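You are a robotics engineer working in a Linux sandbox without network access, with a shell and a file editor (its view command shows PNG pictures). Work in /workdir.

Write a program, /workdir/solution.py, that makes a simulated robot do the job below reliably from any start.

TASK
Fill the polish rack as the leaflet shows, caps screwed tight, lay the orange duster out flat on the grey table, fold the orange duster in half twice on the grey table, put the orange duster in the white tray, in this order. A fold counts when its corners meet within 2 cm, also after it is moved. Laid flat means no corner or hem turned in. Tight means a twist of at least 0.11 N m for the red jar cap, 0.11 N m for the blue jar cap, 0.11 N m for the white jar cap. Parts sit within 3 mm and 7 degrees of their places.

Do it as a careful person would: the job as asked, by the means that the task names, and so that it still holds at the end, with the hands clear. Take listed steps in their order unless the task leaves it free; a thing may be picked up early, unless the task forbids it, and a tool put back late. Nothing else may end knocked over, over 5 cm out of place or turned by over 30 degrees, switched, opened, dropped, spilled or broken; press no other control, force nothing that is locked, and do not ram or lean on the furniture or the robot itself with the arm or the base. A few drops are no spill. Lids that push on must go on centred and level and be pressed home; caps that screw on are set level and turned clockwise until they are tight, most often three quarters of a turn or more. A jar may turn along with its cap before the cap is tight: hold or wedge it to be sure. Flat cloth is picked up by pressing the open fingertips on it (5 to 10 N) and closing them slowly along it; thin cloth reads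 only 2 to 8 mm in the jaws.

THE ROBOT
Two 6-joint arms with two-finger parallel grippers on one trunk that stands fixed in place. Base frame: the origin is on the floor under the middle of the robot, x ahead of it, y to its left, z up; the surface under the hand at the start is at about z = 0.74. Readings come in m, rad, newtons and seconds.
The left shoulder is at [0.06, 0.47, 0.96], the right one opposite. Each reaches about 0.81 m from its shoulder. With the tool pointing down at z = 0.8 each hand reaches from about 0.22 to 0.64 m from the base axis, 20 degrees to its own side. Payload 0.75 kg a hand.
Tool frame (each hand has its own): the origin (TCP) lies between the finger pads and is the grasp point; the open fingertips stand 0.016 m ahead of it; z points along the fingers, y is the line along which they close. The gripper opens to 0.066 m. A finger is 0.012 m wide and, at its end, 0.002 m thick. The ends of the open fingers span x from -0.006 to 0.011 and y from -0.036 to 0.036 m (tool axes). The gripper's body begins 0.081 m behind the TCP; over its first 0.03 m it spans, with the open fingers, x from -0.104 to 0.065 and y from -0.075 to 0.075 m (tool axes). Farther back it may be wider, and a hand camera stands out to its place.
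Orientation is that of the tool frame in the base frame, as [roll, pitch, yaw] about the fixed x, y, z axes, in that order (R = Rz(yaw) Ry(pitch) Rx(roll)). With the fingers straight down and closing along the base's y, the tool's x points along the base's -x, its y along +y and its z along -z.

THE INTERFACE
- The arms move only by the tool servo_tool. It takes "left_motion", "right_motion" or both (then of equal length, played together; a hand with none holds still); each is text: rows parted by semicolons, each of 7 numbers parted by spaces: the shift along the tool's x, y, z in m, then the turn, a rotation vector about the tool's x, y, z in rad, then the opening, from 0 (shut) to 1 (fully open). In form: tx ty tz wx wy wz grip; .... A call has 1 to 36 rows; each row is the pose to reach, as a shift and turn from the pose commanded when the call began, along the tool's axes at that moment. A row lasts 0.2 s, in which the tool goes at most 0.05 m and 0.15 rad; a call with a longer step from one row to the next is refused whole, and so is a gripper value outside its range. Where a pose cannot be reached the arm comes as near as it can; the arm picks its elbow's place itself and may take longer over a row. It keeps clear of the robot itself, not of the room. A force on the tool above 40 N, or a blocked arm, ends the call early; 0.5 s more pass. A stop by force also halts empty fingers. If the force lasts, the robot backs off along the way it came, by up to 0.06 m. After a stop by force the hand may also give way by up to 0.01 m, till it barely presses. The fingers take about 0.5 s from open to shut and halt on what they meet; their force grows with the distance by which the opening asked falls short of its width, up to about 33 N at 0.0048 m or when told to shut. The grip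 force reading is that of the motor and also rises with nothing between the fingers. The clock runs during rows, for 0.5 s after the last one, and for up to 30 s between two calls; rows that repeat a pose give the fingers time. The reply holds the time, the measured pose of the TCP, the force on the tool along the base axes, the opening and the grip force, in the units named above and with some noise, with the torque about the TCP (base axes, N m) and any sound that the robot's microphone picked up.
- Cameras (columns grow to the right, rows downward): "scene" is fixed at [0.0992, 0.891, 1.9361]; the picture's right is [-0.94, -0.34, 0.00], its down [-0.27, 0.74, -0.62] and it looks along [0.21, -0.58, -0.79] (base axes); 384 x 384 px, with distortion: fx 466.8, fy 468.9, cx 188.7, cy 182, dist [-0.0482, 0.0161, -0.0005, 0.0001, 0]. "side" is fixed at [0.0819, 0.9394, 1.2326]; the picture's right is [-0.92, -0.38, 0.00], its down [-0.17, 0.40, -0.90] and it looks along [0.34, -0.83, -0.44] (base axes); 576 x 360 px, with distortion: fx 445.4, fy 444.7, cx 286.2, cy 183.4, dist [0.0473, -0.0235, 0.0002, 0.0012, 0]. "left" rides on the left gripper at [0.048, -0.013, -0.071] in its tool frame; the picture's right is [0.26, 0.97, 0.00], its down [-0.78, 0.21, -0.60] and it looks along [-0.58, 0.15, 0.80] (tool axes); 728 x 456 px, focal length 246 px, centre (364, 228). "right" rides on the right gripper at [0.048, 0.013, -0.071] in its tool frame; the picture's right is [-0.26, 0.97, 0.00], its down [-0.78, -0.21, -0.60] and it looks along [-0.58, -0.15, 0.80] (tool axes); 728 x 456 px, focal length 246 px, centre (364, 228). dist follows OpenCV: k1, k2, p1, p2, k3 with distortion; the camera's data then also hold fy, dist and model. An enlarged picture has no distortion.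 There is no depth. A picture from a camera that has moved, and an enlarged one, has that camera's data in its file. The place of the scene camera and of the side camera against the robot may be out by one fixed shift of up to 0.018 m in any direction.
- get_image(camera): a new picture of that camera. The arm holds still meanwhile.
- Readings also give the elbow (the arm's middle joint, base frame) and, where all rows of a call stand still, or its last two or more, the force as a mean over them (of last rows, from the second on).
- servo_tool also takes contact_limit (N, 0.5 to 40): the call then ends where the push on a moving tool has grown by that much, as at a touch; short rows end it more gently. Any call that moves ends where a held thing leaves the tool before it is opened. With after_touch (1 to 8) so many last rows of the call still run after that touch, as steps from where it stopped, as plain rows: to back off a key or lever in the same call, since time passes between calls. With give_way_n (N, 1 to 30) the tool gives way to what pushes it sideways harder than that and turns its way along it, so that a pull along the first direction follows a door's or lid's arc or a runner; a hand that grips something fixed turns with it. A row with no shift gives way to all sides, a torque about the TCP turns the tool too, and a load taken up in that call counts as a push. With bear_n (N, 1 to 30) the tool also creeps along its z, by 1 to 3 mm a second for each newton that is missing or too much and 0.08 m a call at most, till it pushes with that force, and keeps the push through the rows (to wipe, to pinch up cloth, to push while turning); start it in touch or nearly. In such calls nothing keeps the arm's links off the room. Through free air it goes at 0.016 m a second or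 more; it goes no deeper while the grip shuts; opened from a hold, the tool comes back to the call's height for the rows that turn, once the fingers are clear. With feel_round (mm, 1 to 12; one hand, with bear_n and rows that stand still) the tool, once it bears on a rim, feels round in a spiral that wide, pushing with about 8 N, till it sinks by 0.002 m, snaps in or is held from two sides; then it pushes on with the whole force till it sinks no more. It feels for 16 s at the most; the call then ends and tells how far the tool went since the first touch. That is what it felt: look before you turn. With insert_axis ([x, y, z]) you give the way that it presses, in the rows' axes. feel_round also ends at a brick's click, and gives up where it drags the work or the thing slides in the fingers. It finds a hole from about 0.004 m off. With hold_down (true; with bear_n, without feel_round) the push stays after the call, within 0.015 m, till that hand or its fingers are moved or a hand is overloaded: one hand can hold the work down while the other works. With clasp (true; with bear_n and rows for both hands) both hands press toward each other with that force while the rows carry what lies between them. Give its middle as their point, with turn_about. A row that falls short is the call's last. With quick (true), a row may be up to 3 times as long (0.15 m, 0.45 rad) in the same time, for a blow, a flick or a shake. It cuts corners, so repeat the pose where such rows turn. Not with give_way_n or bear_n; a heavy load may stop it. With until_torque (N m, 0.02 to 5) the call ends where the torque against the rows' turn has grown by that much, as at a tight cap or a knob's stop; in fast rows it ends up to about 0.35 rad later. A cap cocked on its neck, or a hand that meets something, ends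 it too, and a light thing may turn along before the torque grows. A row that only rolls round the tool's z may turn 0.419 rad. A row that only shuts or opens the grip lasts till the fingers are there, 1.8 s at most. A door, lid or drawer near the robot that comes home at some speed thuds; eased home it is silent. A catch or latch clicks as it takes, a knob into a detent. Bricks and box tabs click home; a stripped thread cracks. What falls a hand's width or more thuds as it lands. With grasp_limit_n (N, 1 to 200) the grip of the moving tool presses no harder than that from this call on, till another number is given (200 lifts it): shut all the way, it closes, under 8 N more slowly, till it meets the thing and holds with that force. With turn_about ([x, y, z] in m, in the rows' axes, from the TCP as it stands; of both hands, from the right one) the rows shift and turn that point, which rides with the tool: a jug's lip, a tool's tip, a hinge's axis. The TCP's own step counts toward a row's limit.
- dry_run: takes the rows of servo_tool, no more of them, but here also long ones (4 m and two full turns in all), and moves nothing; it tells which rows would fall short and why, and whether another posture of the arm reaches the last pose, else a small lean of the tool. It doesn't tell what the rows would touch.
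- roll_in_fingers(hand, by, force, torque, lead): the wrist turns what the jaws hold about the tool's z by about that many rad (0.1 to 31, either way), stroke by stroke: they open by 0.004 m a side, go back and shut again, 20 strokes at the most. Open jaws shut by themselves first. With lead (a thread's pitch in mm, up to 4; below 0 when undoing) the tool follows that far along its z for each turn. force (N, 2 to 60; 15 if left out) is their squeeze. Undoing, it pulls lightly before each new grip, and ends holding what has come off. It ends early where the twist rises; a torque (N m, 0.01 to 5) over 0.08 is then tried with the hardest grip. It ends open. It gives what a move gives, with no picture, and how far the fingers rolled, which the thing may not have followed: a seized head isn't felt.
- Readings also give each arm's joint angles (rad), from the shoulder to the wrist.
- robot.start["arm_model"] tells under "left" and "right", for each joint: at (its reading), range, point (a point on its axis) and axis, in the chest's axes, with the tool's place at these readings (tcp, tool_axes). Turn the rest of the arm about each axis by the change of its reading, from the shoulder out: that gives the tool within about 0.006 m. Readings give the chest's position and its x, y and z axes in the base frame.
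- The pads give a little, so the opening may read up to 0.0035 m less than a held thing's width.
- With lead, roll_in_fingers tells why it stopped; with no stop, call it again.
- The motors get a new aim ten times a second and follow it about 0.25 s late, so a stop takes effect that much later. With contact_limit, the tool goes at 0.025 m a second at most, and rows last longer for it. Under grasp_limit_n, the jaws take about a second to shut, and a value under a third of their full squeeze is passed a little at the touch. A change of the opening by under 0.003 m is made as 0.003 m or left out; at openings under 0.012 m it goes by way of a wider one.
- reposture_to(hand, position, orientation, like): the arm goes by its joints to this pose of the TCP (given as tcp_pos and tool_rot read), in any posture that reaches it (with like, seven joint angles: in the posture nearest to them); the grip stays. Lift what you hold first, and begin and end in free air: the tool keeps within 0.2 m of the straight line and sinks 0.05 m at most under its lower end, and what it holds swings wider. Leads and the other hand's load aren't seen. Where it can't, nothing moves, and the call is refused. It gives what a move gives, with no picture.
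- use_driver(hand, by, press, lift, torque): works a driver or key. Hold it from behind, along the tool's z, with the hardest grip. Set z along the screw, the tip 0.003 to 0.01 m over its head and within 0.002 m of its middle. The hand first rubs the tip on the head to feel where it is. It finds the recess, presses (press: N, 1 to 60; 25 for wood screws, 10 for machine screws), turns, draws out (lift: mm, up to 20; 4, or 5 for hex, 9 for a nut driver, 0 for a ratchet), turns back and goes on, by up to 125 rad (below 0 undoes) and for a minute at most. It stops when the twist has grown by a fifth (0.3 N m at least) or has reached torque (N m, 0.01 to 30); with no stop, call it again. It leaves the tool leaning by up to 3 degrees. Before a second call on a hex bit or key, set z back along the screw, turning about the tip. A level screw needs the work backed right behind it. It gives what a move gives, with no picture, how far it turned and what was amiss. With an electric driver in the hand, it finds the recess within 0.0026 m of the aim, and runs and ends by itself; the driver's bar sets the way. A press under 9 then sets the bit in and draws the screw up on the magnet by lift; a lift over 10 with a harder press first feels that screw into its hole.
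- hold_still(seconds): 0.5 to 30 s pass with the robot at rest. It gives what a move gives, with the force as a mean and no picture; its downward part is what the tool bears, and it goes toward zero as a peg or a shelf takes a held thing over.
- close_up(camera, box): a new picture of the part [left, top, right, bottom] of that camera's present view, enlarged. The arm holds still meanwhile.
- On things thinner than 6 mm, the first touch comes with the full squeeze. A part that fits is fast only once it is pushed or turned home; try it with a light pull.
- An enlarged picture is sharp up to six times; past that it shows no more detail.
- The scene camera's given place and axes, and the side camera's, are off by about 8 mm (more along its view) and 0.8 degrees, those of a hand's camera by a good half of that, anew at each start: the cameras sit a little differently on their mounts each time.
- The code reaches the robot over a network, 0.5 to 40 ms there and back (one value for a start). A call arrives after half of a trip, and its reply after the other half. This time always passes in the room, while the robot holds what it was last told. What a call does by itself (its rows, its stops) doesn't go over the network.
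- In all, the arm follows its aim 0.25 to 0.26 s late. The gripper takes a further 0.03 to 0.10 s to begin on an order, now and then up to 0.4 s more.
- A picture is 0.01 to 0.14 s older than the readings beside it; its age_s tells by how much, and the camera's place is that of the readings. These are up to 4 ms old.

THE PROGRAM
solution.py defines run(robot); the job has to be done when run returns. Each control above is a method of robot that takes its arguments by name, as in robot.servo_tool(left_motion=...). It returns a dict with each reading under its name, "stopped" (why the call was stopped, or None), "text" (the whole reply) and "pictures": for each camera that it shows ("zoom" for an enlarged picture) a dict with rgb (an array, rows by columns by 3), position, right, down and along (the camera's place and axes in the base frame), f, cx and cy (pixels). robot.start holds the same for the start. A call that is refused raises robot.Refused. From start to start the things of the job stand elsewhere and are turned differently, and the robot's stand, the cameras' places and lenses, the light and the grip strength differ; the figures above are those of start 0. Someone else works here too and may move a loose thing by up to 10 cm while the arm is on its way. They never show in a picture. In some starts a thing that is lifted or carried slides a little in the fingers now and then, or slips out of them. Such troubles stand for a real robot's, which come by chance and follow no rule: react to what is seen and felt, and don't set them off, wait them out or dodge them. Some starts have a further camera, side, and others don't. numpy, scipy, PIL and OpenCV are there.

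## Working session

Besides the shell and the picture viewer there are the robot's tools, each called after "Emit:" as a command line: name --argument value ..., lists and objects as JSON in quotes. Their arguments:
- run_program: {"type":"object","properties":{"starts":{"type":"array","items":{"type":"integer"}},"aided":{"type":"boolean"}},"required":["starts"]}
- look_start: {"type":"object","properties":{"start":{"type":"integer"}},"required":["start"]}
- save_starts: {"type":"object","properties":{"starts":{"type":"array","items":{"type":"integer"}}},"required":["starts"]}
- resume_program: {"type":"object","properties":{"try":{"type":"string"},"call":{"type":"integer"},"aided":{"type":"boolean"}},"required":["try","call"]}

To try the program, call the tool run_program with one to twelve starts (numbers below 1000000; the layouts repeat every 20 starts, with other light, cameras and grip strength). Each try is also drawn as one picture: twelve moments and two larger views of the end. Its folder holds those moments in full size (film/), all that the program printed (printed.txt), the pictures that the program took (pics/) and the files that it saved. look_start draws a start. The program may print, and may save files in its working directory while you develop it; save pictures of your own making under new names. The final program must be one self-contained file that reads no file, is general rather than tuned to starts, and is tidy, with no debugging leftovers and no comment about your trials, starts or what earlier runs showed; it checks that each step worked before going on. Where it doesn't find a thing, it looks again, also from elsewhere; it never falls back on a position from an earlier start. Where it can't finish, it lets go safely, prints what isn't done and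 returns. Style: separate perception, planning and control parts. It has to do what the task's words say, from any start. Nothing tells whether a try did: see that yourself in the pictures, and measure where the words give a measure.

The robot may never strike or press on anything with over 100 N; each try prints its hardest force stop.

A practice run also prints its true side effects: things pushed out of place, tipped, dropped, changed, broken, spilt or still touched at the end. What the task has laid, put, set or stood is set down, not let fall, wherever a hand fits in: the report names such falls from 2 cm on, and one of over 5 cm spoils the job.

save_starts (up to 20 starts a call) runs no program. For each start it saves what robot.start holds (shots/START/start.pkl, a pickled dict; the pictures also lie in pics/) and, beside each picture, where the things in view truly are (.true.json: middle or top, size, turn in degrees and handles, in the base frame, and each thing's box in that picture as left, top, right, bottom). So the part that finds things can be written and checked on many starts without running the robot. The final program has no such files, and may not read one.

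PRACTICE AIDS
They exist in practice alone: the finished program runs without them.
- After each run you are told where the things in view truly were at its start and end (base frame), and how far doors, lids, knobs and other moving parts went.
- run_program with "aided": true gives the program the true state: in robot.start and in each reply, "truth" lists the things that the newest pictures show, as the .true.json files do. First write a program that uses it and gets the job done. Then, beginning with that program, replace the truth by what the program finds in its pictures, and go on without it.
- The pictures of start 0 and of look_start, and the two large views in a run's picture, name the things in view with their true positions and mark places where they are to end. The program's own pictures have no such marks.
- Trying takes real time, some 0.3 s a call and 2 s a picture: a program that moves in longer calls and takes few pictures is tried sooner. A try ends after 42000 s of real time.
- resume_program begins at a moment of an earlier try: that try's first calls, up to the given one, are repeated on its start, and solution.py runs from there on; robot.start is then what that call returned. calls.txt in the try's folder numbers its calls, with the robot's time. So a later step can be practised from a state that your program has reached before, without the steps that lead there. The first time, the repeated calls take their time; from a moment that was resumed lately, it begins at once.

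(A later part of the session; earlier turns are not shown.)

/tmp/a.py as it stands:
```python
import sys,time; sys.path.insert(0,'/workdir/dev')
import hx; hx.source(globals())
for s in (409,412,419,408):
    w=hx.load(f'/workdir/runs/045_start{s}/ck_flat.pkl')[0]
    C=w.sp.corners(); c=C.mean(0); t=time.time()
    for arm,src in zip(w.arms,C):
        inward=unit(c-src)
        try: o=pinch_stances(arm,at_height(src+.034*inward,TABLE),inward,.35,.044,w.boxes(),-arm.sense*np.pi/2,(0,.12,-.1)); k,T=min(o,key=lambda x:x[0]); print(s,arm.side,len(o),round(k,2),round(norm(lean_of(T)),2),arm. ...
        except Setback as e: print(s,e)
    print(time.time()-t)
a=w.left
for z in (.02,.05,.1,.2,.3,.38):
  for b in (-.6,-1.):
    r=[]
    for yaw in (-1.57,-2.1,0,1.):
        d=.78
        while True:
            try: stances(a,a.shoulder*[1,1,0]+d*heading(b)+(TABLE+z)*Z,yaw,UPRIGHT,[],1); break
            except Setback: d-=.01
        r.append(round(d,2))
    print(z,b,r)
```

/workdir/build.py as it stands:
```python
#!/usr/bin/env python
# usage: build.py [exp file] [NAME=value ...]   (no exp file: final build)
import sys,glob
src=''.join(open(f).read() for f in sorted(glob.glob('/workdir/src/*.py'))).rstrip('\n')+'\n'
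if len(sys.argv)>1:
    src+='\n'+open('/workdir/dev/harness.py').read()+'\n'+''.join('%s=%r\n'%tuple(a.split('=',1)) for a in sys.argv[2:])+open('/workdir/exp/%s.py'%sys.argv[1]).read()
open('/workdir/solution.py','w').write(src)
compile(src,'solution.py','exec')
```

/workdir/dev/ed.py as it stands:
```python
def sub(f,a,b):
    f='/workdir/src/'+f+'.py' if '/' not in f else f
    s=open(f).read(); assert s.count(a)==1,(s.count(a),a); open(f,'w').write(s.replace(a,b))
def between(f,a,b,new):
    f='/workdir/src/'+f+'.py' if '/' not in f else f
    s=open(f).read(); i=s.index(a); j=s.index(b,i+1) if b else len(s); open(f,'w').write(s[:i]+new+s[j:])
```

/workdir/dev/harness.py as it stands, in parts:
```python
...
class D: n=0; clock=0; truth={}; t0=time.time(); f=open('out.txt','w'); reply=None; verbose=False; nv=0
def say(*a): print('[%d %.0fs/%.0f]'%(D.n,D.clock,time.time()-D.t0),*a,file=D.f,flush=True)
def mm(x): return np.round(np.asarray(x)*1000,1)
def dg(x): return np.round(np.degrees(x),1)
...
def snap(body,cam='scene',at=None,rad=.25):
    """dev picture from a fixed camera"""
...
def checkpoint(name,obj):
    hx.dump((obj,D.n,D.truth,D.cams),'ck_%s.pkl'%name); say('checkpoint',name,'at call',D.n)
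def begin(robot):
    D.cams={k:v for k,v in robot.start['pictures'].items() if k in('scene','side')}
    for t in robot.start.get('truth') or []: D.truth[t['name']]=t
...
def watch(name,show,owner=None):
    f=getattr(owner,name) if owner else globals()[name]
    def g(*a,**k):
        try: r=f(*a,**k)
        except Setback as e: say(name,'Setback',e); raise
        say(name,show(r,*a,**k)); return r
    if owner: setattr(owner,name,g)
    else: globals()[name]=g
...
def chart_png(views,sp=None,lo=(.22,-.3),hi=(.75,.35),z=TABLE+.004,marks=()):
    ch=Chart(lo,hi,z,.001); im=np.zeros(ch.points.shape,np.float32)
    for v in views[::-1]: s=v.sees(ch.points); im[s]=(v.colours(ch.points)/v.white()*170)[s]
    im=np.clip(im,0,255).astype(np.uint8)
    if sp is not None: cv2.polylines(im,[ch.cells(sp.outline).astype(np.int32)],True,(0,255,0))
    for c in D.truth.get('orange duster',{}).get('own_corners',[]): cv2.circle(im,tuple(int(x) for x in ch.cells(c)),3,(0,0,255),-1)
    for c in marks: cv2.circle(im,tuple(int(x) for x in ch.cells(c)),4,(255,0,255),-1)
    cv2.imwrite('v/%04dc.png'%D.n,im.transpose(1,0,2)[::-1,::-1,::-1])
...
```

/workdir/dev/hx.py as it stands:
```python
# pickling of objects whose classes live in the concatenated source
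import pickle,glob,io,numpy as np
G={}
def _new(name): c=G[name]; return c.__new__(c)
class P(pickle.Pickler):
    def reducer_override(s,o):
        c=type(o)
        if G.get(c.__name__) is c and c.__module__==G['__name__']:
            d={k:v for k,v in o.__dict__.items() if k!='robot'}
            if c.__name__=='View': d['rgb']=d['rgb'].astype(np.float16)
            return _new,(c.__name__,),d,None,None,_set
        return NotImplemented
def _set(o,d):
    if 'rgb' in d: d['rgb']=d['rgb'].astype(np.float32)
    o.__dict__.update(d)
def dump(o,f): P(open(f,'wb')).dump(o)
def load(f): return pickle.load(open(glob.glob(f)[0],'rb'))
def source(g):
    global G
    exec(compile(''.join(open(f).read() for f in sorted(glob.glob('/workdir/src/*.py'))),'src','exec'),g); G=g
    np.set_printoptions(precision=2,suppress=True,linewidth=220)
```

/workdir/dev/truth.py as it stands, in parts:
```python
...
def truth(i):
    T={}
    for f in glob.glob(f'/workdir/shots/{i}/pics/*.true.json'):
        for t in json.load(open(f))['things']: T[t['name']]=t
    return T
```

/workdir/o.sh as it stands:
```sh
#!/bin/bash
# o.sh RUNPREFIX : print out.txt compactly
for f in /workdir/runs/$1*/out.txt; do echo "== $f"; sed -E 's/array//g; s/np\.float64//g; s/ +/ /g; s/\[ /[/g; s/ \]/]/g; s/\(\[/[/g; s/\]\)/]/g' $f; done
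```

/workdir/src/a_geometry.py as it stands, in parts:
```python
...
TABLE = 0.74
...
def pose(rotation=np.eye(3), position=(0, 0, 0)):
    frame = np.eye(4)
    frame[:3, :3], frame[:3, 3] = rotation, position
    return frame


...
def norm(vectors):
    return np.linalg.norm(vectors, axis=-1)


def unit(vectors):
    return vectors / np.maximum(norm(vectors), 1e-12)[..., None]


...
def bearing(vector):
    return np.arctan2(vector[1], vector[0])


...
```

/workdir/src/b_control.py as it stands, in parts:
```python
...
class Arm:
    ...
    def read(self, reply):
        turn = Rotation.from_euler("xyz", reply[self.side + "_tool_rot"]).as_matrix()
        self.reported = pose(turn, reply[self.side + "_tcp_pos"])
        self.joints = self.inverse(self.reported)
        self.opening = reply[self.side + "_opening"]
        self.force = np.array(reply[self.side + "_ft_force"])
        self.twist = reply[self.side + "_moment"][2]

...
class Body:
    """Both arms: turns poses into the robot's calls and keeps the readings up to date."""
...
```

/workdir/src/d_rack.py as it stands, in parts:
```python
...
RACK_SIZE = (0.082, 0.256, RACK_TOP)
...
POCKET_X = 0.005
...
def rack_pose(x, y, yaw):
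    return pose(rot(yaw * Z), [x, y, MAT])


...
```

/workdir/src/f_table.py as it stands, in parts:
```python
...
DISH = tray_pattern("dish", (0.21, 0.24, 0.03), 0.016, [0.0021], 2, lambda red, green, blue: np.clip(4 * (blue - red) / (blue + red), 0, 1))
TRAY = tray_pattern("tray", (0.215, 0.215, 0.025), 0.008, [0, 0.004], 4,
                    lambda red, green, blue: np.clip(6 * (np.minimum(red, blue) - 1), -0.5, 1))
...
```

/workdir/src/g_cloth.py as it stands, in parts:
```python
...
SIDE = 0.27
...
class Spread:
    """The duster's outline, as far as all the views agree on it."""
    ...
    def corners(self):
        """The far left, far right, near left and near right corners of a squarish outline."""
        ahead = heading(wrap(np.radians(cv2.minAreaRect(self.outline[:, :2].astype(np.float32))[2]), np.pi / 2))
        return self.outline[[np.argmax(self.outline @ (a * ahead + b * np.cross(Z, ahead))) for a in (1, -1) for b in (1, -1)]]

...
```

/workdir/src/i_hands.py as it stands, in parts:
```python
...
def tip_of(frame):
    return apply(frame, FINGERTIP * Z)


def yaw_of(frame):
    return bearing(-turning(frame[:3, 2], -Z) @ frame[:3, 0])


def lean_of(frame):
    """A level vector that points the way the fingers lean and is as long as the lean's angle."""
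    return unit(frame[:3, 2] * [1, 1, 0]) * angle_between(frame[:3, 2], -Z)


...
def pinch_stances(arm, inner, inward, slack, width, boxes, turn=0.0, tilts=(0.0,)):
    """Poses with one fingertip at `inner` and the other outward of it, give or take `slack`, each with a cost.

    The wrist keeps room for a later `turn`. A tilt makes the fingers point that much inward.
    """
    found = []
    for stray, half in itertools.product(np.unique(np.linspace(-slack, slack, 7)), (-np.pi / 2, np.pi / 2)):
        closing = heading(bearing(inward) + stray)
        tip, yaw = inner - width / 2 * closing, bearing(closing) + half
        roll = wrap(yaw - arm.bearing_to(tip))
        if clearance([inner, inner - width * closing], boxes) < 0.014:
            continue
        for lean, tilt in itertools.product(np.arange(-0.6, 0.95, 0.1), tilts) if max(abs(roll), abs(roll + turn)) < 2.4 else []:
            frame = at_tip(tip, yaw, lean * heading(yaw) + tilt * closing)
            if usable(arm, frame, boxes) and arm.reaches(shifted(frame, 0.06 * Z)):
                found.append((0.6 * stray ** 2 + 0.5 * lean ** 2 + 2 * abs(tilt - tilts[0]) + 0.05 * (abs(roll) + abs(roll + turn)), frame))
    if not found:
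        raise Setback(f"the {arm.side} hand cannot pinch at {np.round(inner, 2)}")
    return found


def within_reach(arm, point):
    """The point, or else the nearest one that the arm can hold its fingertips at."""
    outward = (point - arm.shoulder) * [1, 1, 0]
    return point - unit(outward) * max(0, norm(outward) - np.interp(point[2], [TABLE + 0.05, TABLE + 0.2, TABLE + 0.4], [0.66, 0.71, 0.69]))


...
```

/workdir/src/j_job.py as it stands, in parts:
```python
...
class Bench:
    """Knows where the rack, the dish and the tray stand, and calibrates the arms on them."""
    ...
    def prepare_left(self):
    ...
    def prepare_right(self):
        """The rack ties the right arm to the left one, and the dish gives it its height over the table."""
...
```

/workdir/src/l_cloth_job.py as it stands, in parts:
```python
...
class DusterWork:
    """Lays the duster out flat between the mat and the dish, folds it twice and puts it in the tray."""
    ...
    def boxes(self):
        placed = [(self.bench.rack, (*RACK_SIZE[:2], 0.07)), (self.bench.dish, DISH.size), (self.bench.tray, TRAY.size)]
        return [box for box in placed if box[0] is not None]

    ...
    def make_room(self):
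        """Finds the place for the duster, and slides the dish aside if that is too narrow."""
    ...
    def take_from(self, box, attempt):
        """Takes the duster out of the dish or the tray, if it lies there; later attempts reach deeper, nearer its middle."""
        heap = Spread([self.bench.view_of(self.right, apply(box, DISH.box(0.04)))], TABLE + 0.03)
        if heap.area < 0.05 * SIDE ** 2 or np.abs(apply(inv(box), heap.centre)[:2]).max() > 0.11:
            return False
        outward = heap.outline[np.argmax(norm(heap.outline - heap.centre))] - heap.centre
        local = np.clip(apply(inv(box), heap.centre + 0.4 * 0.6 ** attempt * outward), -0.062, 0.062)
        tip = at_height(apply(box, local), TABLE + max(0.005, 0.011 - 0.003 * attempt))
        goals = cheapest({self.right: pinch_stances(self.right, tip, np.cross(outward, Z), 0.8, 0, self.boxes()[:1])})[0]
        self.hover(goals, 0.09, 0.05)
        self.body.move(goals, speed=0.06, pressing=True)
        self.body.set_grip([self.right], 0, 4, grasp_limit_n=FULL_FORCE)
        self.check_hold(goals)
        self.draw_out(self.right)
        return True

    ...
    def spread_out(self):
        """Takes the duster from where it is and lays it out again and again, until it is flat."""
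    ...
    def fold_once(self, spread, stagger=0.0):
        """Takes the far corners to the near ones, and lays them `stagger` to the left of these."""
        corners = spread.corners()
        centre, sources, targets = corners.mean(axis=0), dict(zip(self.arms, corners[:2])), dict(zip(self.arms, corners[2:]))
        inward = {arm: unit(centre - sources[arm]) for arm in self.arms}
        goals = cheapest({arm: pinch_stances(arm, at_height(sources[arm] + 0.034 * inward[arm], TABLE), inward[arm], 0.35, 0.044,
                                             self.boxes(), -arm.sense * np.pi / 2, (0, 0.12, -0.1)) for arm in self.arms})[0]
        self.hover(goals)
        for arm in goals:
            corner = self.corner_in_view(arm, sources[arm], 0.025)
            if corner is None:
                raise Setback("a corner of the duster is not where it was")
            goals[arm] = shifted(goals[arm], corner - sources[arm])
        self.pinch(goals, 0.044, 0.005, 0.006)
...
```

```bash
cd /workdir && python - <<'E'
exec(open('dev/ed.py').read())
sub('src/i_hands.py','[TABLE + 0.05, TABLE + 0.2, TABLE + 0.4], [0.66, 0.71, 0.69]','[TABLE, TABLE + 0.2, TABLE + 0.4], [0.67, 0.75, 0.71]')
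sub('src/i_hands.py','np.linspace(-slack, slack, 7)','np.linspace(-slack, slack, 9)')
f='src/l_cloth_job.py'
sub(f,'''        placed = [(self.bench.rack, (*RACK_SIZE[:2], 0.07)), (self.bench.dish, DISH.size), (self.bench.tray, TRAY.size)]
''','''        placed = [(self.bench.rack, RACK_SIZE), (self.bench.rack @ pose(position=POCKET_X * X), (0.046, 0.245, 0.068)),
                  (self.bench.dish, DISH.size), (self.bench.tray, TRAY.size)]
''')
sub(f,'self.boxes()[:1]','self.boxes()[:2]')
sub(f,'inward[arm], 0.35, 0.044,','inward[arm], 0.7, 0.044,')
E
cat > exp/ck.py <<'E'
def start_no():
    import re; return int(re.search(r'start(\d+)',os.getcwd()).group(1))
_print=print
def print(*a,**k): _print(*a,**k) if k else say('PRINT',*a)
def I(x): return np.round(np.asarray(x)*1000).astype(int).tolist()
def fl(F): return '%s y%.0f'%(mm(F[:2,3]),dg(bearing(F[:3,0])))
def describe(T): return 'y%.0f l%.0f>%.0f'%(dg(yaw_of(T)),dg(norm(lean_of(T))),dg(bearing(T[:3,2])))
def C4(): return np.array(D.truth['orange duster']['own_corners'])
def spans(sp):
    a,b,c,d=sp.corners(); return I(norm([a-c,b-d,a-b,c-d,a-d,b-c]))
def ordered(C): c=C.mean(0); return C[[np.argmax((C-c)@d) for d in ([1,1,0],[1,-1,0],[-1,1,0],[-1,-1,0])]]
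_Spread=Spread.__init__
def _init(s,views,*a,**k): _Spread(s,views,*a,**k); D.views=views
Spread.__init__=_init
def _sv(sp,w,*a,**k):
    hx.dump((D.views,C4(),w),'v/%04ds.spr'%D.n); chart_png(D.views,sp,(w.front[0]-.07,w.front[1]-.22),(w.front[0]+.37,w.front[1]+.22)); c=sp.corners()
    return 'v%d a%.2f'%(len(D.views),sp.area/SIDE**2),spans(sp)[:4],'at',I((c[2]+c[3])/2-w.front)[:2],'z',I(ordered(C4())[:,2]-.743),D.truth['orange duster'].get('lies_open')
watch('survey',_sv,DusterWork)
def _pl(r,a,sp,b): return r and ([(I(tip_of(T)[:2]),describe(T)) for T in r[0].values()],I(r[1:]))
watch('plan_hem_pinch',_pl)
_ch=DusterWork.check_hold
def _check(w,arms,*a): say('hold',[(x.side[0],I(tip_of(x.tool)[2]),float(mm(x.opening)),round(x.force[2])) for x in arms]); _ch(w,arms,*a)
DusterWork.check_hold=_check
def pairs1():
    C=C4(); out=[]
    for k in np.argsort(-C[:,1])[[0,3]]:
        o=np.argsort(norm((C-C[k])[:,:2]))[1]; lo,hi=sorted((k,o),key=lambda i:C[i,2]); out.append(I(C[hi]-C[lo]))
    return out
watch('fold_once',lambda r,w,*a,**k:('FOLD1 top-bottom L,R',pairs1()),DusterWork)
def ready(robot):
    begin(robot); b=Bench(Body(robot)); b.prepare_left(); b.prepare_right(); checkpoint('ready',b); return b
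E
cat > exp/c2.py <<'E'
exec(open('/workdir/exp/ck.py').read())
STY=[(.6,.6),(0,.6),(.6,.25),(.3,.45)]
def main(robot):
    w=DusterWork(ready(robot)); w.make_room(); say('front',mm(w.front)); checkpoint('room',w)
    w.style=STY[start_no()%4]; say('style',w.style); D.k=0
    _o=DusterWork.open_on_table
    def o(w,aw):
        say('end',[(I(tip_of(a.tool)-w.front),describe(a.tool)) for a in aw])
        if D.k<2: snap(w.body,'side',w.front+[.08,0,.03],.25)
        _o(w,aw)
        if D.k<2: snap(w.body,'side',w.front+[.08,0,.03],.25)
        D.k+=1
    DusterWork.open_on_table=o
    _r=DusterWork.lies_ready
    def r(w,sp):
        ok=_r(w,sp)
        if ok: say('READY'); checkpoint('flat%d'%D.k,w)
        return D.k>=7
    DusterWork.lies_ready=r
    w.spread_out()
E
./build.py c2; python /tmp/a.py | head -12
```

```text
409 left 22 0.26 0.6 [ 0.62  1.08  0.93  0.28  0.56 -0.4 ]
409 right 100 0.08 0.0 [ 0.48  1.02  0.93  0.01  1.21 -0.13]
0.21446919441223145
412 the left hand cannot pinch at [0.51 0.04 0.74]
412 right 172 0.08 0.1 [ 0.53  1.02  0.93 -0.03  1.12 -0.31]
0.22387290000915527
419 left 53 0.08 0.1 [ 0.42  0.88  1.22 -0.06  1.13 -0.28]
419 the right hand cannot pinch at [0.53 0.03 0.74]
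0.19705700874328613
408 left 93 0.08 0.0 [ 0.6   1.01  0.94  0.02  1.22 -0.25]
408 right 122 0.08 0.0 [ 0.68  1.08  0.82  0.    1.24 -0.04]
0.23407697677612305
```

Emit:
run_program --starts '[420,421,422,423,424,425]' --aided true

```text
start 420: the program ran to its end; ended at 984 s after 347 calls; force stops 2, the hardest at 50 N; side effects: wash tub was pushed out of place; picture: runs/046_start420/film.png
truly, at the start (base frame, m): coarse compound jar middle [0.435, 0.398, 0.773], turned -90.0 degrees; fine compound jar middle [0.435, 0.336, 0.773], turned -90.0 degrees; finish compound jar middle [0.435, 0.46, 0.773], turned -90.0 degrees; rough sanding block middle [0.4, 0.243, 0.774], turned -90.0 degrees; smooth sanding block middle [0.4, 0.289, 0.774], turned -90.0 degrees; red jar cap middle [0.365, 0.336, 0.753], turned 90.0 degrees; blue jar cap middle [0.318, 0.485, 0.752], turned -142.0 degrees; white jar cap middle [0.365, 0.398, 0.753], turned 90.0 degrees; orange duster middle [0.37, -0.2, 0.764], its own corners [[0.382, -0.18, 0.747], [0.447, -0.255, 0.75], [0.416, -0.161, 0.789], [0.269, -0.097, 0.782]], 31% lying open; grey table top [0.598, 0.045, 0.74], turned -90.0 degrees; linen tray top [0.657, -0.304, 0.744], turned -96.0 degrees; blue dish middle [0.398, -0.204, 0.755], turned -86.0 degrees; hard rubber board middle [0.46, 0.355, 0.743], turned -90.0 degrees; beech polish rack middle [0.53, 0.355, 0.759], turned -90.0 degrees
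truly, at the end (base frame, m): coarse compound jar middle [0.435, 0.398, 0.773], turned -90.0 degrees; fine compound jar middle [0.435, 0.336, 0.773], turned -90.0 degrees; finish compound jar middle [0.435, 0.46, 0.773], turned -90.0 degrees; rough sanding block middle [0.413, 0.244, 0.774], turned -87.0 degrees; smooth sanding block middle [0.4, 0.289, 0.774], turned -90.0 degrees; red jar cap middle [0.365, 0.336, 0.753], turned 90.0 degrees; blue jar cap middle [0.318, 0.485, 0.752], turned -142.0 degrees; white jar cap middle [0.365, 0.398, 0.753], turned 90.0 degrees; orange duster middle [0.425, 0.023, 0.743], its own corners [[0.286, -0.109, 0.748], [0.561, -0.115, 0.743], [0.562, 0.161, 0.743], [0.288, 0.16, 0.749]], 100% lying open; grey table top [0.598, 0.045, 0.74], turned -90.0 degrees; linen tray top [0.657, -0.304, 0.744], turned -96.0 degrees; blue dish middle [0.402, -0.278, 0.755], turned -86.0 degrees; hard rubber board middle [0.46, 0.355, 0.743], turned -90.0 degrees; beech polish rack middle [0.53, 0.355, 0.759], turned -90.0 degrees

start 421: the program ran to its end; ended at 801 s after 285 calls; force stops 0; side effects: none; picture: runs/046_start421/film.png
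truly, at the start (base frame, m): coarse compound jar middle [0.435, 0.398, 0.773], turned -90.0 degrees; fine compound jar middle [0.435, 0.336, 0.773], turned -90.0 degrees; finish compound jar middle [0.373, 0.519, 0.769], turned 89.0 degrees; rough sanding block middle [0.4, 0.243, 0.774], turned -90.0 degrees; smooth sanding block middle [0.4, 0.289, 0.774], turned -90.0 degrees; red jar cap middle [0.365, 0.336, 0.753], turned 90.0 degrees; blue jar cap middle [0.452, 0.461, 0.753], turned -164.0 degrees; white jar cap middle [0.365, 0.398, 0.753], turned 90.0 degrees; orange duster middle [0.371, -0.273, 0.764], its own corners [[0.386, -0.255, 0.747], [0.439, -0.339, 0.75], [0.423, -0.242, 0.789], [0.288, -0.155, 0.782]], 31% lying open; grey table top [0.598, 0.045, 0.74], turned -90.0 degrees; linen tray top [0.649, -0.305, 0.744], turned -82.0 degrees; hard rubber board middle [0.46, 0.355, 0.743], turned -90.0 degrees; beech polish rack middle [0.53, 0.355, 0.759], turned -90.0 degrees; blue dish middle [0.398, -0.281, 0.755], turned -95.0 degrees
truly, at the end (base frame, m): coarse compound jar middle [0.435, 0.398, 0.773], turned -90.0 degrees; fine compound jar middle [0.435, 0.336, 0.773], turned -90.0 degrees; finish compound jar middle [0.373, 0.519, 0.769], turned 89.0 degrees; rough sanding block middle [0.4, 0.243, 0.774], turned -90.0 degrees; smooth sanding block middle [0.4, 0.289, 0.774], turned -90.0 degrees; red jar cap middle [0.365, 0.336, 0.753], turned 90.0 degrees; blue jar cap middle [0.452, 0.461, 0.753], turned -164.0 degrees; white jar cap middle [0.365, 0.398, 0.753], turned 90.0 degrees; orange duster middle [0.431, 0.046, 0.743], its own corners [[0.554, 0.195, 0.743], [0.577, -0.08, 0.743], [0.302, -0.1, 0.746], [0.285, 0.167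, 0.746]], 100% lying open; grey table top [0.598, 0.045, 0.74], turned -90.0 degrees; linen tray top [0.649, -0.305, 0.744], turned -82.0 degrees; hard rubber board middle [0.46, 0.355, 0.743], turned -90.0 degrees; beech polish rack middle [0.53, 0.355, 0.759], turned -90.0 degrees; blue dish middle [0.398, -0.281, 0.755], turned -95.0 degrees

start 422: the program ran to its end; ended at 539 s after 219 calls; force stops 0; side effects: none; picture: runs/046_start422/film.png
truly, at the start (base frame, m): coarse compound jar middle [0.485, 0.348, 0.773], turned -90.0 degrees; fine compound jar middle [0.485, 0.286, 0.773], turned -90.0 degrees; finish compound jar middle [0.445, 0.443, 0.773], turned -45.0 degrees; rough sanding block middle [0.45, 0.193, 0.774], turned -90.0 degrees; smooth sanding block middle [0.45, 0.239, 0.774], turned -90.0 degrees; red jar cap middle [0.415, 0.286, 0.753], turned 90.0 degrees; blue jar cap middle [0.362, 0.444, 0.751], turned -52.0 degrees; white jar cap middle [0.415, 0.348, 0.753], turned 90.0 degrees; orange duster middle [0.409, -0.369, 0.764], its own corners [[0.42, -0.349, 0.747], [0.489, -0.419, 0.75], [0.453, -0.327, 0.789], [0.303, -0.271, 0.782]], 31% lying open; grey table top [0.648, -0.005, 0.74], turned -90.0 degrees; linen tray top [0.695, -0.39, 0.744], turned -89.0 degrees; hard rubber board middle [0.51, 0.305, 0.743], turned -90.0 degrees; beech polish rack middle [0.58, 0.305, 0.759], turned -90.0 degrees; blue dish middle [0.437, -0.372, 0.755], turned -82.0 degrees
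truly, at the end (base frame, m): coarse compound jar middle [0.485, 0.348, 0.773], turned -90.0 degrees; fine compound jar middle [0.485, 0.286, 0.773], turned -90.0 degrees; finish compound jar middle [0.445, 0.443, 0.773], turned -45.0 degrees; rough sanding block middle [0.45, 0.193, 0.774], turned -90.0 degrees; smooth sanding block middle [0.45, 0.239, 0.774], turned -90.0 degrees; red jar cap middle [0.415, 0.286, 0.753], turned 90.0 degrees; blue jar cap middle [0.362, 0.444, 0.751], turned -52.0 degrees; white jar cap middle [0.415, 0.348, 0.753], turned 90.0 degrees; orange duster middle [0.474, -0.026, 0.743], its own corners [[0.614, 0.11, 0.751], [0.34, 0.11, 0.757], [0.332, -0.16, 0.747], [0.606, -0.166, 0.745]], 100% lying open; grey table top [0.648, -0.005, 0.74], turned -90.0 degrees; linen tray top [0.695, -0.39, 0.744], turned -89.0 degrees; hard rubber board middle [0.51, 0.305, 0.743], turned -90.0 degrees; beech polish rack middle [0.58, 0.305, 0.759], turned -90.0 degrees; blue dish middle [0.437, -0.372, 0.755], turned -82.0 degrees

start 423: the program ran to its end; ended at 795 s after 316 calls; force stops 0; side effects: none; picture: runs/046_start423/film.png
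truly, at the start (base frame, m): coarse compound jar middle [0.485, 0.348, 0.773], turned -90.0 degrees; fine compound jar middle [0.485, 0.286, 0.773], turned -90.0 degrees; finish compound jar middle [0.487, 0.426, 0.773], turned 33.0 degrees; rough sanding block middle [0.45, 0.193, 0.774], turned -90.0 degrees; smooth sanding block middle [0.45, 0.239, 0.774], turned -90.0 degrees; red jar cap middle [0.415, 0.286, 0.753], turned 90.0 degrees; blue jar cap middle [0.396, 0.398, 0.753], turned -22.0 degrees; white jar cap middle [0.415, 0.348, 0.753], turned 90.0 degrees; orange duster middle [0.421, -0.36, 0.764], its own corners [[0.435, -0.342, 0.747], [0.493, -0.422, 0.75], [0.471, -0.326, 0.789], [0.331, -0.248, 0.782]], 32% lying open; grey table top [0.648, -0.005, 0.74], turned -90.0 degrees; linen tray top [0.684, -0.386, 0.744], turned -90.0 degrees; hard rubber board middle [0.51, 0.305, 0.743], turned -90.0 degrees; beech polish rack middle [0.58, 0.305, 0.759], turned -90.0 degrees; blue dish middle [0.448, -0.367, 0.755], turned -91.0 degrees
truly, at the end (base frame, m): coarse compound jar middle [0.486, 0.344, 0.773], turned -89.0 degrees; fine compound jar middle [0.487, 0.282, 0.773], turned -89.0 degrees; finish compound jar middle [0.487, 0.422, 0.773], turned 34.0 degrees; rough sanding block middle [0.453, 0.214, 0.769], turned -90.0 degrees; smooth sanding block middle [0.452, 0.249, 0.774], turned -90.0 degrees; red jar cap middle [0.417, 0.281, 0.753], turned 91.0 degrees; blue jar cap middle [0.396, 0.393, 0.753], turned -21.0 degrees; white jar cap middle [0.416, 0.343, 0.753], turned 91.0 degrees; orange duster middle [0.479, -0.008, 0.743], its own corners [[0.349, -0.152, 0.745], [0.623, -0.138, 0.744], [0.605, 0.139, 0.743], [0.331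, 0.113, 0.75]], 100% lying open; grey table top [0.648, -0.005, 0.74], turned -90.0 degrees; linen tray top [0.684, -0.386, 0.744], turned -90.0 degrees; hard rubber board middle [0.512, 0.301, 0.743], turned -89.0 degrees; beech polish rack middle [0.582, 0.303, 0.759], turned -89.0 degrees; blue dish middle [0.448, -0.367, 0.755], turned -91.0 degrees; polish leaflet middle [0.875, -0.005, 0.873], turned -90.0 degrees

start 424: the program ran to its end; ended at 1263 s after 449 calls; force stops 0; side effects: none; picture: runs/046_start424/film.png
truly, at the start (base frame, m): coarse compound jar middle [0.435, 0.298, 0.773], turned -90.0 degrees; fine compound jar middle [0.435, 0.236, 0.773], turned -90.0 degrees; finish compound jar middle [0.307, 0.325, 0.77], turned 62.0 degrees; rough sanding block middle [0.4, 0.143, 0.774], turned -90.0 degrees; smooth sanding block middle [0.4, 0.189, 0.774], turned -90.0 degrees; red jar cap middle [0.365, 0.236, 0.753], turned 90.0 degrees; blue jar cap middle [0.444, 0.403, 0.753], turned -163.0 degrees; white jar cap middle [0.365, 0.298, 0.753], turned 90.0 degrees; orange duster middle [0.369, -0.39, 0.764], its own corners [[0.382, -0.372, 0.747], [0.442, -0.451, 0.75], [0.418, -0.355, 0.789], [0.276, -0.28, 0.782]], 32% lying open; grey table top [0.598, -0.055, 0.74], turned -90.0 degrees; linen tray top [0.653, -0.408, 0.744], turned -96.0 degrees; hard rubber board middle [0.46, 0.255, 0.743], turned -90.0 degrees; beech polish rack middle [0.53, 0.255, 0.759], turned -90.0 degrees; blue dish middle [0.397, -0.397, 0.755], turned -90.0 degrees
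truly, at the end (base frame, m): coarse compound jar middle [0.436, 0.293, 0.773], turned -90.0 degrees; fine compound jar middle [0.437, 0.231, 0.773], turned -90.0 degrees; finish compound jar middle [0.304, 0.321, 0.77], turned 53.0 degrees; rough sanding block middle [0.402, 0.138, 0.774], turned -90.0 degrees; smooth sanding block middle [0.4, 0.191, 0.774], turned -90.0 degrees; red jar cap middle [0.367, 0.231, 0.753], turned 90.0 degrees; blue jar cap middle [0.444, 0.404, 0.751], turned -164.0 degrees; white jar cap middle [0.366, 0.293, 0.753], turned 90.0 degrees; orange duster middle [0.427, -0.118, 0.749], its own corners [[0.549, -0.236, 0.743], [0.28, -0.205, 0.743], [0.415, 0.008, 0.745], [0.514, -0.127, 0.743]], 67% lying open; grey table top [0.598, -0.055, 0.74], turned -90.0 degrees; linen tray top [0.653, -0.408, 0.744], turned -96.0 degrees; blue dish middle [0.397, -0.397, 0.755], turned -90.0 degrees; hard rubber board middle [0.462, 0.25, 0.743], turned -90.0 degrees; beech polish rack middle [0.532, 0.25, 0.759], turned -90.0 degrees; white tray middle [0.653, -0.408, 0.752], turned -96.0 degrees

start 425: the program ran to its end; ended at 613 s after 238 calls; force stops 0; side effects: none; picture: runs/046_start425/film.png
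truly, at the start (base frame, m): coarse compound jar middle [0.438, 0.432, 0.773], turned 67.0 degrees; fine compound jar middle [0.435, 0.336, 0.773], turned -90.0 degrees; finish compound jar middle [0.441, 0.516, 0.77], turned -77.0 degrees; rough sanding block middle [0.4, 0.243, 0.774], turned -90.0 degrees; smooth sanding block middle [0.4, 0.289, 0.774], turned -90.0 degrees; red jar cap middle [0.365, 0.336, 0.753], turned 90.0 degrees; blue jar cap middle [0.338, 0.488, 0.753], turned 113.0 degrees; white jar cap middle [0.365, 0.398, 0.753], turned 90.0 degrees; orange duster middle [0.354, -0.295, 0.764], its own corners [[0.369, -0.277, 0.747], [0.425, -0.359, 0.75], [0.406, -0.262, 0.789], [0.267, -0.18, 0.782]], 32% lying open; grey table top [0.598, 0.045, 0.74], turned -90.0 degrees; linen tray top [0.649, -0.317, 0.744], turned -75.0 degrees; hard rubber board middle [0.46, 0.355, 0.743], turned -90.0 degrees; beech polish rack middle [0.53, 0.355, 0.759], turned -90.0 degrees; blue dish middle [0.382, -0.303, 0.755], turned -93.0 degrees
truly, at the end (base frame, m): coarse compound jar middle [0.438, 0.432, 0.773], turned 67.0 degrees; fine compound jar middle [0.435, 0.336, 0.773], turned -90.0 degrees; finish compound jar middle [0.441, 0.516, 0.77], turned -77.0 degrees; rough sanding block middle [0.4, 0.243, 0.774], turned -90.0 degrees; smooth sanding block middle [0.4, 0.289, 0.774], turned -90.0 degrees; red jar cap middle [0.365, 0.336, 0.753], turned 90.0 degrees; blue jar cap middle [0.338, 0.488, 0.753], turned 113.0 degrees; white jar cap middle [0.365, 0.398, 0.753], turned 90.0 degrees; orange duster middle [0.412, 0.007, 0.743], its own corners [[0.281, 0.147, 0.744], [0.553, 0.137, 0.743], [0.543, -0.136, 0.743], [0.271, -0.117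, 0.75]], 100% lying open; grey table top [0.598, 0.045, 0.74], turned -90.0 degrees; linen tray top [0.649, -0.317, 0.744], turned -75.0 degrees; blue dish middle [0.382, -0.303, 0.755], turned -93.0 degrees; hard rubber board middle [0.46, 0.355, 0.743], turned -90.0 degrees; beech polish rack middle [0.53, 0.355, 0.759], turned -90.0 degrees
```

```bash
cd /workdir && ./o.sh 046 | grep "==\|style\|survey\|READY\|PRINT\|EXC\|stopped" | sed -E 's/ [0-9]+s\/[0-9]+\]//; s/survey//; s/[(),\x27]//g' | cut -c1-110
```

```text
== /workdir/runs/046_start420/out.txt
[85 style 0.6 0.6
[101  v2 a0.34 [183 199 81 95] at [123 19] z [11 0 0 2] 0.34
[122  v2 a0.50 [153 185 244 149] at [7 -5] z [6 0 0 0] 0.51
[141  v2 a1.02 [270 268 272 262] at [14 -2] z [0 0 0 0] 1.0
[141 READY
[158  v3 a1.02 [264 271 272 263] at [-3 -4] z [1 0 6 13] 1.0
[158 READY
[164 call servo_tool {} stopped in row 8 right hand: the held thing left the tool; the commanded pose is now t
[164 PRINT Trying again as the right hand has no good hold of the duster.
[171  v2 a1.01 [262 269 263 268] at [55 17] z [3 0 6 14] 1.0
[187  v2 a0.35 [241 305 4 131] at [44 -62] z [26 26 24 0] 0.37
[195 call servo_tool {} stopped in row 3 right hand: the held thing left the tool; the commanded pose is now t
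[195 PRINT Trying again as the right hand has no good hold of the duster.
[203  v2 a0.25 [117 131 122 119] at [114 92] z [21 21 0 0] 0.25
[217  v2 a0.56 [222 255 112 229] at [34 -31] z [11 11 0 0] 0.55
[238 call servo_tool {} stopped in row 17 right hand: the force on the tool passed its limit at 40 N the readi
[238 PRINT Trying again as a move with the duster was cut short.
[247  v2 a0.99 [262 270 272 260] at [29 22] z [4 0 4 0] 0.98
[262  v2 a0.45 [350 278 110 14] at [-31 -115] z [9 9 0 0] 0.46
[299  v2 a0.69 [118 265 266 261] at [-7 -12] z [6 0 6 0] 0.69
[304 call servo_tool {grasp_limit_n: 200} stopped in row 1 left hand: the force on the tool passed its limit a
[316  v2 a1.02 [270 266 270 263] at [-8 -12] z [9 0 0 10] 1.0
[316 READY
[331  v2 a1.03 [272 267 272 266] at [14 1] z [0 0 1 0] 1.0
[331 READY
[347  v2 a1.03 [272 271 271 265] at [3 -2] z [0 0 6 5] 1.0
[347 READY
== /workdir/runs/046_start421/out.txt
[77 style 0 0.6
[92  v2 a0.32 [180 188 75 143] at [120 -26] z [0 0 1 4] 0.33
[115 PRINT Trying again as servo_tool was refused: the rows must be a list of 1 to 36 entries.
[124  v2 a0.84 [273 167 270 270] at [49 -1] z [0 0 1 1] 0.83
[139  v2 a0.47 [25 144 312 287] at [130 25] z [0 0 6 0] 0.48
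[174  v3 a0.97 [248 271 274 242] at [18 -12] z [4 0 29 13] 0.96
[192  v3 a1.04 [274 272 268 269] at [13 1] z [0 0 0 0] 1.0
[192 READY
[212  v4 a1.02 [265 267 270 263] at [13 -5] z [0 0 5 0] 1.0
[231  v4 a1.03 [269 269 272 267] at [21 7] z [0 3 7 3] 1.0
[231 READY
[250  v4 a1.03 [268 269 272 268] at [16 -6] z [0 2 6 4] 1.0
[250 READY
[266  v3 a1.04 [271 271 271 273] at [15 -4] z [0 0 7 0] 1.0
[266 READY
[285  v4 a1.03 [266 271 273 265] at [16 8] z [0 0 3 3] 1.0
[285 READY
== /workdir/runs/046_start422/out.txt
[76 style 0.6 0.25
[90  v2 a0.31 [235 222 65 112] at [112 38] z [9 9 0 0] 0.31
[109  v2 a0.60 [107 263 238 223] at [-8 -54] z [0 0 1 4] 0.6
[130  v4 a1.01 [274 269 269 263] at [-20 16] z [10 2 6 0] 1.0
[130 READY
[148  v3 a1.02 [273 269 272 269] at [11 2] z [9 2 12 1] 1.0
[148 READY
[165  v3 a1.03 [277 270 271 272] at [9 0] z [8 2 10 1] 1.0
[165 READY
[182  v3 a1.03 [275 270 273 269] at [8 0] z [9 2 12 3] 1.0
[182 READY
[199  v3 a1.03 [274 272 273 272] at [5 7] z [9 2 11 1] 1.0
[199 READY
[219  v4 a1.02 [274 269 272 268] at [6 -4] z [8 2 14 4] 1.0
[219 READY
== /workdir/runs/046_start423/out.txt
[71 style 0.3 0.45
[87  v2 a0.33 [139 17 229 239] at [191 -75] z [0 0 0 35] 0.34
[93 PRINT Trying again as the left hand has no good hold of the duster.
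[99  v2 a0.34 [146 15 235 230] at [190 -89] z [0 0 0 32] 0.36
[114  v2 a0.41 [262 309 22 106] at [22 83] z [13 13 0 0] 0.41
[133  v2 a0.70 [206 263 264 156] at [12 7] z [0 0 0 0] 0.7
[153  v4 a1.02 [264 266 270 264] at [6 1] z [0 1 8 14] 1.0
[153 READY
[169  v3 a0.78 [213 200 270 249] at [20 50] z [0 0 36 9] 0.77
[174 PRINT Trying again as the left hand has no good hold of the duster.
[182  v3 a0.79 [212 198 268 261] at [28 49] z [0 3 41 9] 0.78
[187 PRINT Trying again as the left hand has no good hold of the duster.
[197  v4 a0.80 [211 201 263 258] at [33 47] z [0 3 41 9] 0.79
[202 PRINT Trying again as the left hand has no good hold of the duster.
[210  v3 a0.80 [221 203 260 273] at [37 51] z [0 5 24 9] 0.79
[215 PRINT Trying again as the left hand has no good hold of the duster.
[225  v4 a0.80 [216 207 258 266] at [43 48] z [0 5 25 9] 0.8
[230 PRINT Trying again as the left hand has no good hold of the duster.
[237  v2 a0.80 [220 203 256 268] at [53 42] z [0 5 20 9] 0.81
[252  v2 a0.42 [285 337 7 117] at [-9 -38] z [6 6 0 0] 0.44
[267  v2 a0.68 [267 92 247 317] at [15 -9] z [13 0 0 0] 0.67
[283  v2 a1.02 [272 267 268 266] at [-9 -10] z [0 5 0 0] 1.0
[283 READY
[299  v3 a1.03 [272 266 270 266] at [-14 1] z [0 1 6 0] 1.0
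[299 READY
[316  v2 a1.02 [272 268 272 264] at [6 3] z [0 1 7 2] 1.0
[316 READY
== /workdir/runs/046_start424/out.txt
[78 style 0.6 0.6
[93  v2 a0.33 [219 188 63 114] at [148 15] z [0 0 0 1] 0.33
[135  v2 a0.68 [269 126 263 226] at [8 3] z [1 2 4 23] 0.67
[157  v3 a1.03 [266 270 270 266] at [2 10] z [0 4 0 10] 1.0
[157 READY
[162 PRINT Trying again as the left hand has no good hold of the duster.
[169  v2 a1.01 [262 265 268 268] at [18 1] z [0 12 0 10] 1.0
[169 READY
[174 PRINT Trying again as the left hand has no good hold of the duster.
[182  v3 a1.03 [265 268 265 270] at [24 8] z [0 12 0 10] 1.0
[182 READY
[187 PRINT Trying again as the left hand has no good hold of the duster.
[194  v2 a1.02 [268 258 266 270] at [34 2] z [0 10 0 10] 0.99
[209  v2 a0.54 [170 332 187 109] at [1 -77] z [0 0 1 9] 0.54
[250  v3 a0.74 [186 227 271 235] at [9 12] z [0 7 0 4] 0.73
[255 PRINT Trying again as the left hand has no good hold of the duster.
[263  v3 a0.78 [186 237 268 223] at [13 14] z [0 11 0 6] 0.77
[268 PRINT Trying again as the left hand has no good hold of the duster.
[276  v3 a0.79 [190 235 269 229] at [17 11] z [0 10 0 8] 0.78
[281 PRINT Trying again as the left hand has no good hold of the duster.
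[287  v2 a0.88 [198 253 265 267] at [17 -17] z [0 10 0 3] 0.86
[301  v2 a0.56 [287 271 77 184] at [34 51] z [2 2 0 0] 0.56
[306 PRINT Trying again as the left hand has no good hold of the duster.
[313  v2 a0.55 [288 265 77 180] at [36 39] z [4 4 0 0] 0.55
[330  v2 a0.46 [317 271 9 193] at [46 56] z [0 15 0 8] 0.46
[339 call servo_tool {} stopped in row 17 left hand: the held thing left the tool; the commanded pose is now t
[339 PRINT Trying again as the left hand has no good hold of the duster.
[348  v2 a0.57 [133 184 269 164] at [135 -116] z [3 0 3 0] 0.57
[362  v2 a0.47 [95 220 274 194] at [21 -18] z [16 16 1 0] 0.47
[367 PRINT Trying again as the right hand has no good hold of the duster.
[375  v2 a0.50 [150 224 222 195] at [25 -23] z [0 0 4 0] 0.5
[390  v2 a0.54 [298 269 52 186] at [23 65] z [0 0 0 5] 0.53
[413 call servo_tool {} stopped in row 5 left hand: the held thing left the tool; the commanded pose is now th
[413 PRINT Trying again as the left hand has no good hold of the duster.
[421  v2 a0.86 [236 224 274 258] at [38 -54] z [0 0 7 0] 0.86
[437  v3 a0.66 [344 291 121 42] at [-16 -96] z [2 2 2 0] 0.66
[449 EXC Setbackthe duster would not lie flat [main 2103 spread_out 1963]
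== /workdir/runs/046_start425/out.txt
[76 style 0 0.6
[91  v2 a0.29 [150 199 73 145] at [135 -6] z [0 0 0 0] 0.3
[127  v3 a0.61 [210 95 261 246] at [-1 -39] z [1 2 0 54] 0.6
[145  v3 a1.03 [272 273 274 266] at [16 1] z [0 1 0 0] 1.0
[145 READY
[165  v5 a1.02 [268 269 273 262] at [6 6] z [2 5 10 6] 1.0
[165 READY
[187  v6 a1.02 [270 269 270 256] at [4 19] z [0 0 0 0] 1.0
[205  v4 a1.04 [270 270 270 269] at [6 5] z [0 3 10 5] 1.0
[205 READY
[220  v2 a1.03 [269 269 272 268] at [4 1] z [0 1 6 7] 1.0
[220 READY
[238  v4 a1.02 [268 268 270 264] at [-4 13] z [0 0 1 7] 1.0
[238 READY
```

```bash
cd /workdir; f(){ ./o.sh 046_start$1 | sed -E 's/ [0-9]+s\/[0-9]+\]//; s/[(),\x27]//g' | awk -v a=$2 -v b=$3 '{n=substr($1,2)+0} n>=a&&n<=b' | grep -v "survey\|PRINT\|checkp\|READY" | cut -c1-170; echo; }; f 423 169 202; f 424 141 187;  f 420 158 164; f 420 217 238; f 420 299 305; f 421 92 115
```

```text
[169 plan_hem_pinch [[560 104] y-54 l13>-23 [520 -149] y36 l6>36] [220 0]
[174 hold [l 744 0.0 10 r 744 3.2 10]
[187 hold [l 744 0.0 9]
[197 plan_hem_pinch [[557 114] y2 l30>15 [533 -139] y39 l12>39] [220 0]
[202 hold [l 747 0.0 10 r 744 3.2 11]

[141 hold [l 1029 2.6 -2 r 1030 2.9 -5]
[146 end [[20 119 16] y-124 l24>-37 [21 -119 17] y124 l30>20]
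[157 plan_hem_pinch [[541 51] y-45 l18>-23 [542 -205] y44 l0>0] [220 0]
[162 hold [l 745 0.0 7 r 742 3.5 6]
[174 hold [l 747 0.0 8]
[182 plan_hem_pinch [[546 60] y-1 l35>10 [564 -196] y48 l0>0] [220 0]
[187 hold [l 748 0.0 7 r 742 2.9 11]

[158 plan_hem_pinch [[545 140] y-42 l6>-42 [542 -117] y44 l6>44] [220 0]
[163 hold [l 743 7.5 12 r 744 2.9 7]
[164 call servo_tool {} stopped in row 8 right hand: the held thing left the tool; the commanded pose is now the measured one []
[164 hold [l 866 3.9 0 r 865 0.0 -3]

[217 plan_hem_pinch [[547 87] y-37 l12>-37 [343 100] y39 l17>39] [220 0]
[222 hold [l 744 2.6 13 r 749 3.6 9]
[223 hold [l 1030 2.6 -1 r 1023 3.4 -2]
[238 call servo_tool {} stopped in row 17 right hand: the force on the tool passed its limit at 40 N the readings are from after the stop; the commanded pose is now the m

[299 plan_hem_pinch [[372 198] y4 l0>0 [520 -6] y70 l23>70] [220 0]
[304 call servo_tool {grasp_limit_n: 200} stopped in row 1 left hand: the force on the tool passed its limit at 50 N the readings are from after the stop; the commanded p
[305 hold [l 746 2.1 1 r 748 3.6 0]

[92 plan_hem_pinch [[416 69] y-113 l29>-113 [399 -60] y-41 l23>139] [220 0]
[98 hold [l 745 3.1 9 r 750 7.8 13]
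[99 hold [l 1020 2.8 0 r 1026 3.4 -6]
```

```bash
cd /workdir; cat > /tmp/a.py <<'E'
import sys,time; sys.path.insert(0,'/workdir/dev')
import hx; hx.source(globals())
w=hx.load('/workdir/runs/046_start421/ck_room.pkl')[0]
for a in w.arms: a.errors=np.zeros(15)
for name,ex,ym,dish in (('A',.26,.21,-.15),('B',.26,.11,-.27),('C',.31,.16,-.2),('D',.26,.31,-.045)):
    w.bench.rack=rack_pose(ex+.27,ym+.145,0); w.bench.dish=pose(position=[ex+.135,dish-.12,TABLE]); w.bench.tray=None
    for far in (.29,.305,.32):
        row=[]
        for d in (.03,.04,.05,.06,.07,.08,.1):
            r=''
            for arm,y in zip(w.arms,(ym-d,ym-d-.27)):
                src=np.array([ex+far,y,TABLE]); inward=unit(np.array([-1,arm.sense,0]))
                try: o=pinch_stances(arm,src+.034*inward,inward,.7,.044,w.boxes(),-arm.sense*np.pi/2,(0,.12)); k,T=min(o,key=lambda x:x[0]); r+=' %2d'%min(99,k*100)
                except Setback as e: r+=' --'
            row.append(r)
        print(name,far,' |'.join(row))
E
python /tmp/a.py
```

```text
A 0.29  37  9 |  9  9 |  7  9 |  8  8 |  8  8 |  8  8 |  9  7
A 0.305  -- 12 |  9 12 | 10  9 |  8  9 |  8  9 |  9  8 |  9  8
A 0.32  -- 14 | 16 12 | 10 12 |  9 11 |  9  9 |  9  9 | 12  9
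B 0.29  --  7 | --  7 | 22  7 | 22  7 | 26  7 | 26  7 | 20  7
B 0.305  --  7 | --  7 | 36  7 | 36  7 | 47  7 | 36  7 | 36  7
B 0.32  --  8 | --  8 | 61  7 | 61  7 | 61  7 | 47  7 | 42  7
C 0.29  -- 12 | -- 11 | 21  9 | 25  9 | 25  9 | 25  9 | 22  8
C 0.305  -- 14 | -- 12 | 35 12 | 35 12 | 45 11 | 35  9 | 35  9
C 0.32  -- 15 | -- 15 | 60 14 | 60 14 | 60 12 | 45 12 | 41 11
D 0.29   8 -- |  8 -- |  7 20 |  7 20 |  7 15 |  7 15 |  7 12
D 0.305   8 -- |  8 -- |  7 -- |  7 23 |  7 20 |  7 18 |  7 15
D 0.32   8 -- |  8 -- |  7 -- |  7 -- |  7 -- |  7 20 |  7 18
```

```bash
cd /workdir
python - <<'E'
import json,numpy as np,cv2
c=json.load(open('start0/pics/000_scene.json')); im=cv2.imread('start0/pics/000_scene.png')
def P(p):
    d=np.array(p)-c['position']; z=d@c['along']; return (int((c['f']*(d@c['right'])/z+c['cx'])*2.2),int((c['f']*(d@c['down'])/z+c['cy'])*2.2))
im=cv2.resize((255*(im/255.)**.6).astype(np.uint8),None,fx=2.2,fy=2.2,interpolation=cv2.INTER_CUBIC)
for x,col in((.16,(0,0,255)),(.2,(0,255,0))): cv2.line(im,P([x,-.6,.833]),P([x,.6,.833]),col,1)
for y in(.47,-.47): cv2.line(im,P([.06,y,.833]),P([.06,y,.96]),(255,255,0),1)
cv2.imwrite('view/m.png',im[:,400:])
E
```

```text
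(no output)
```

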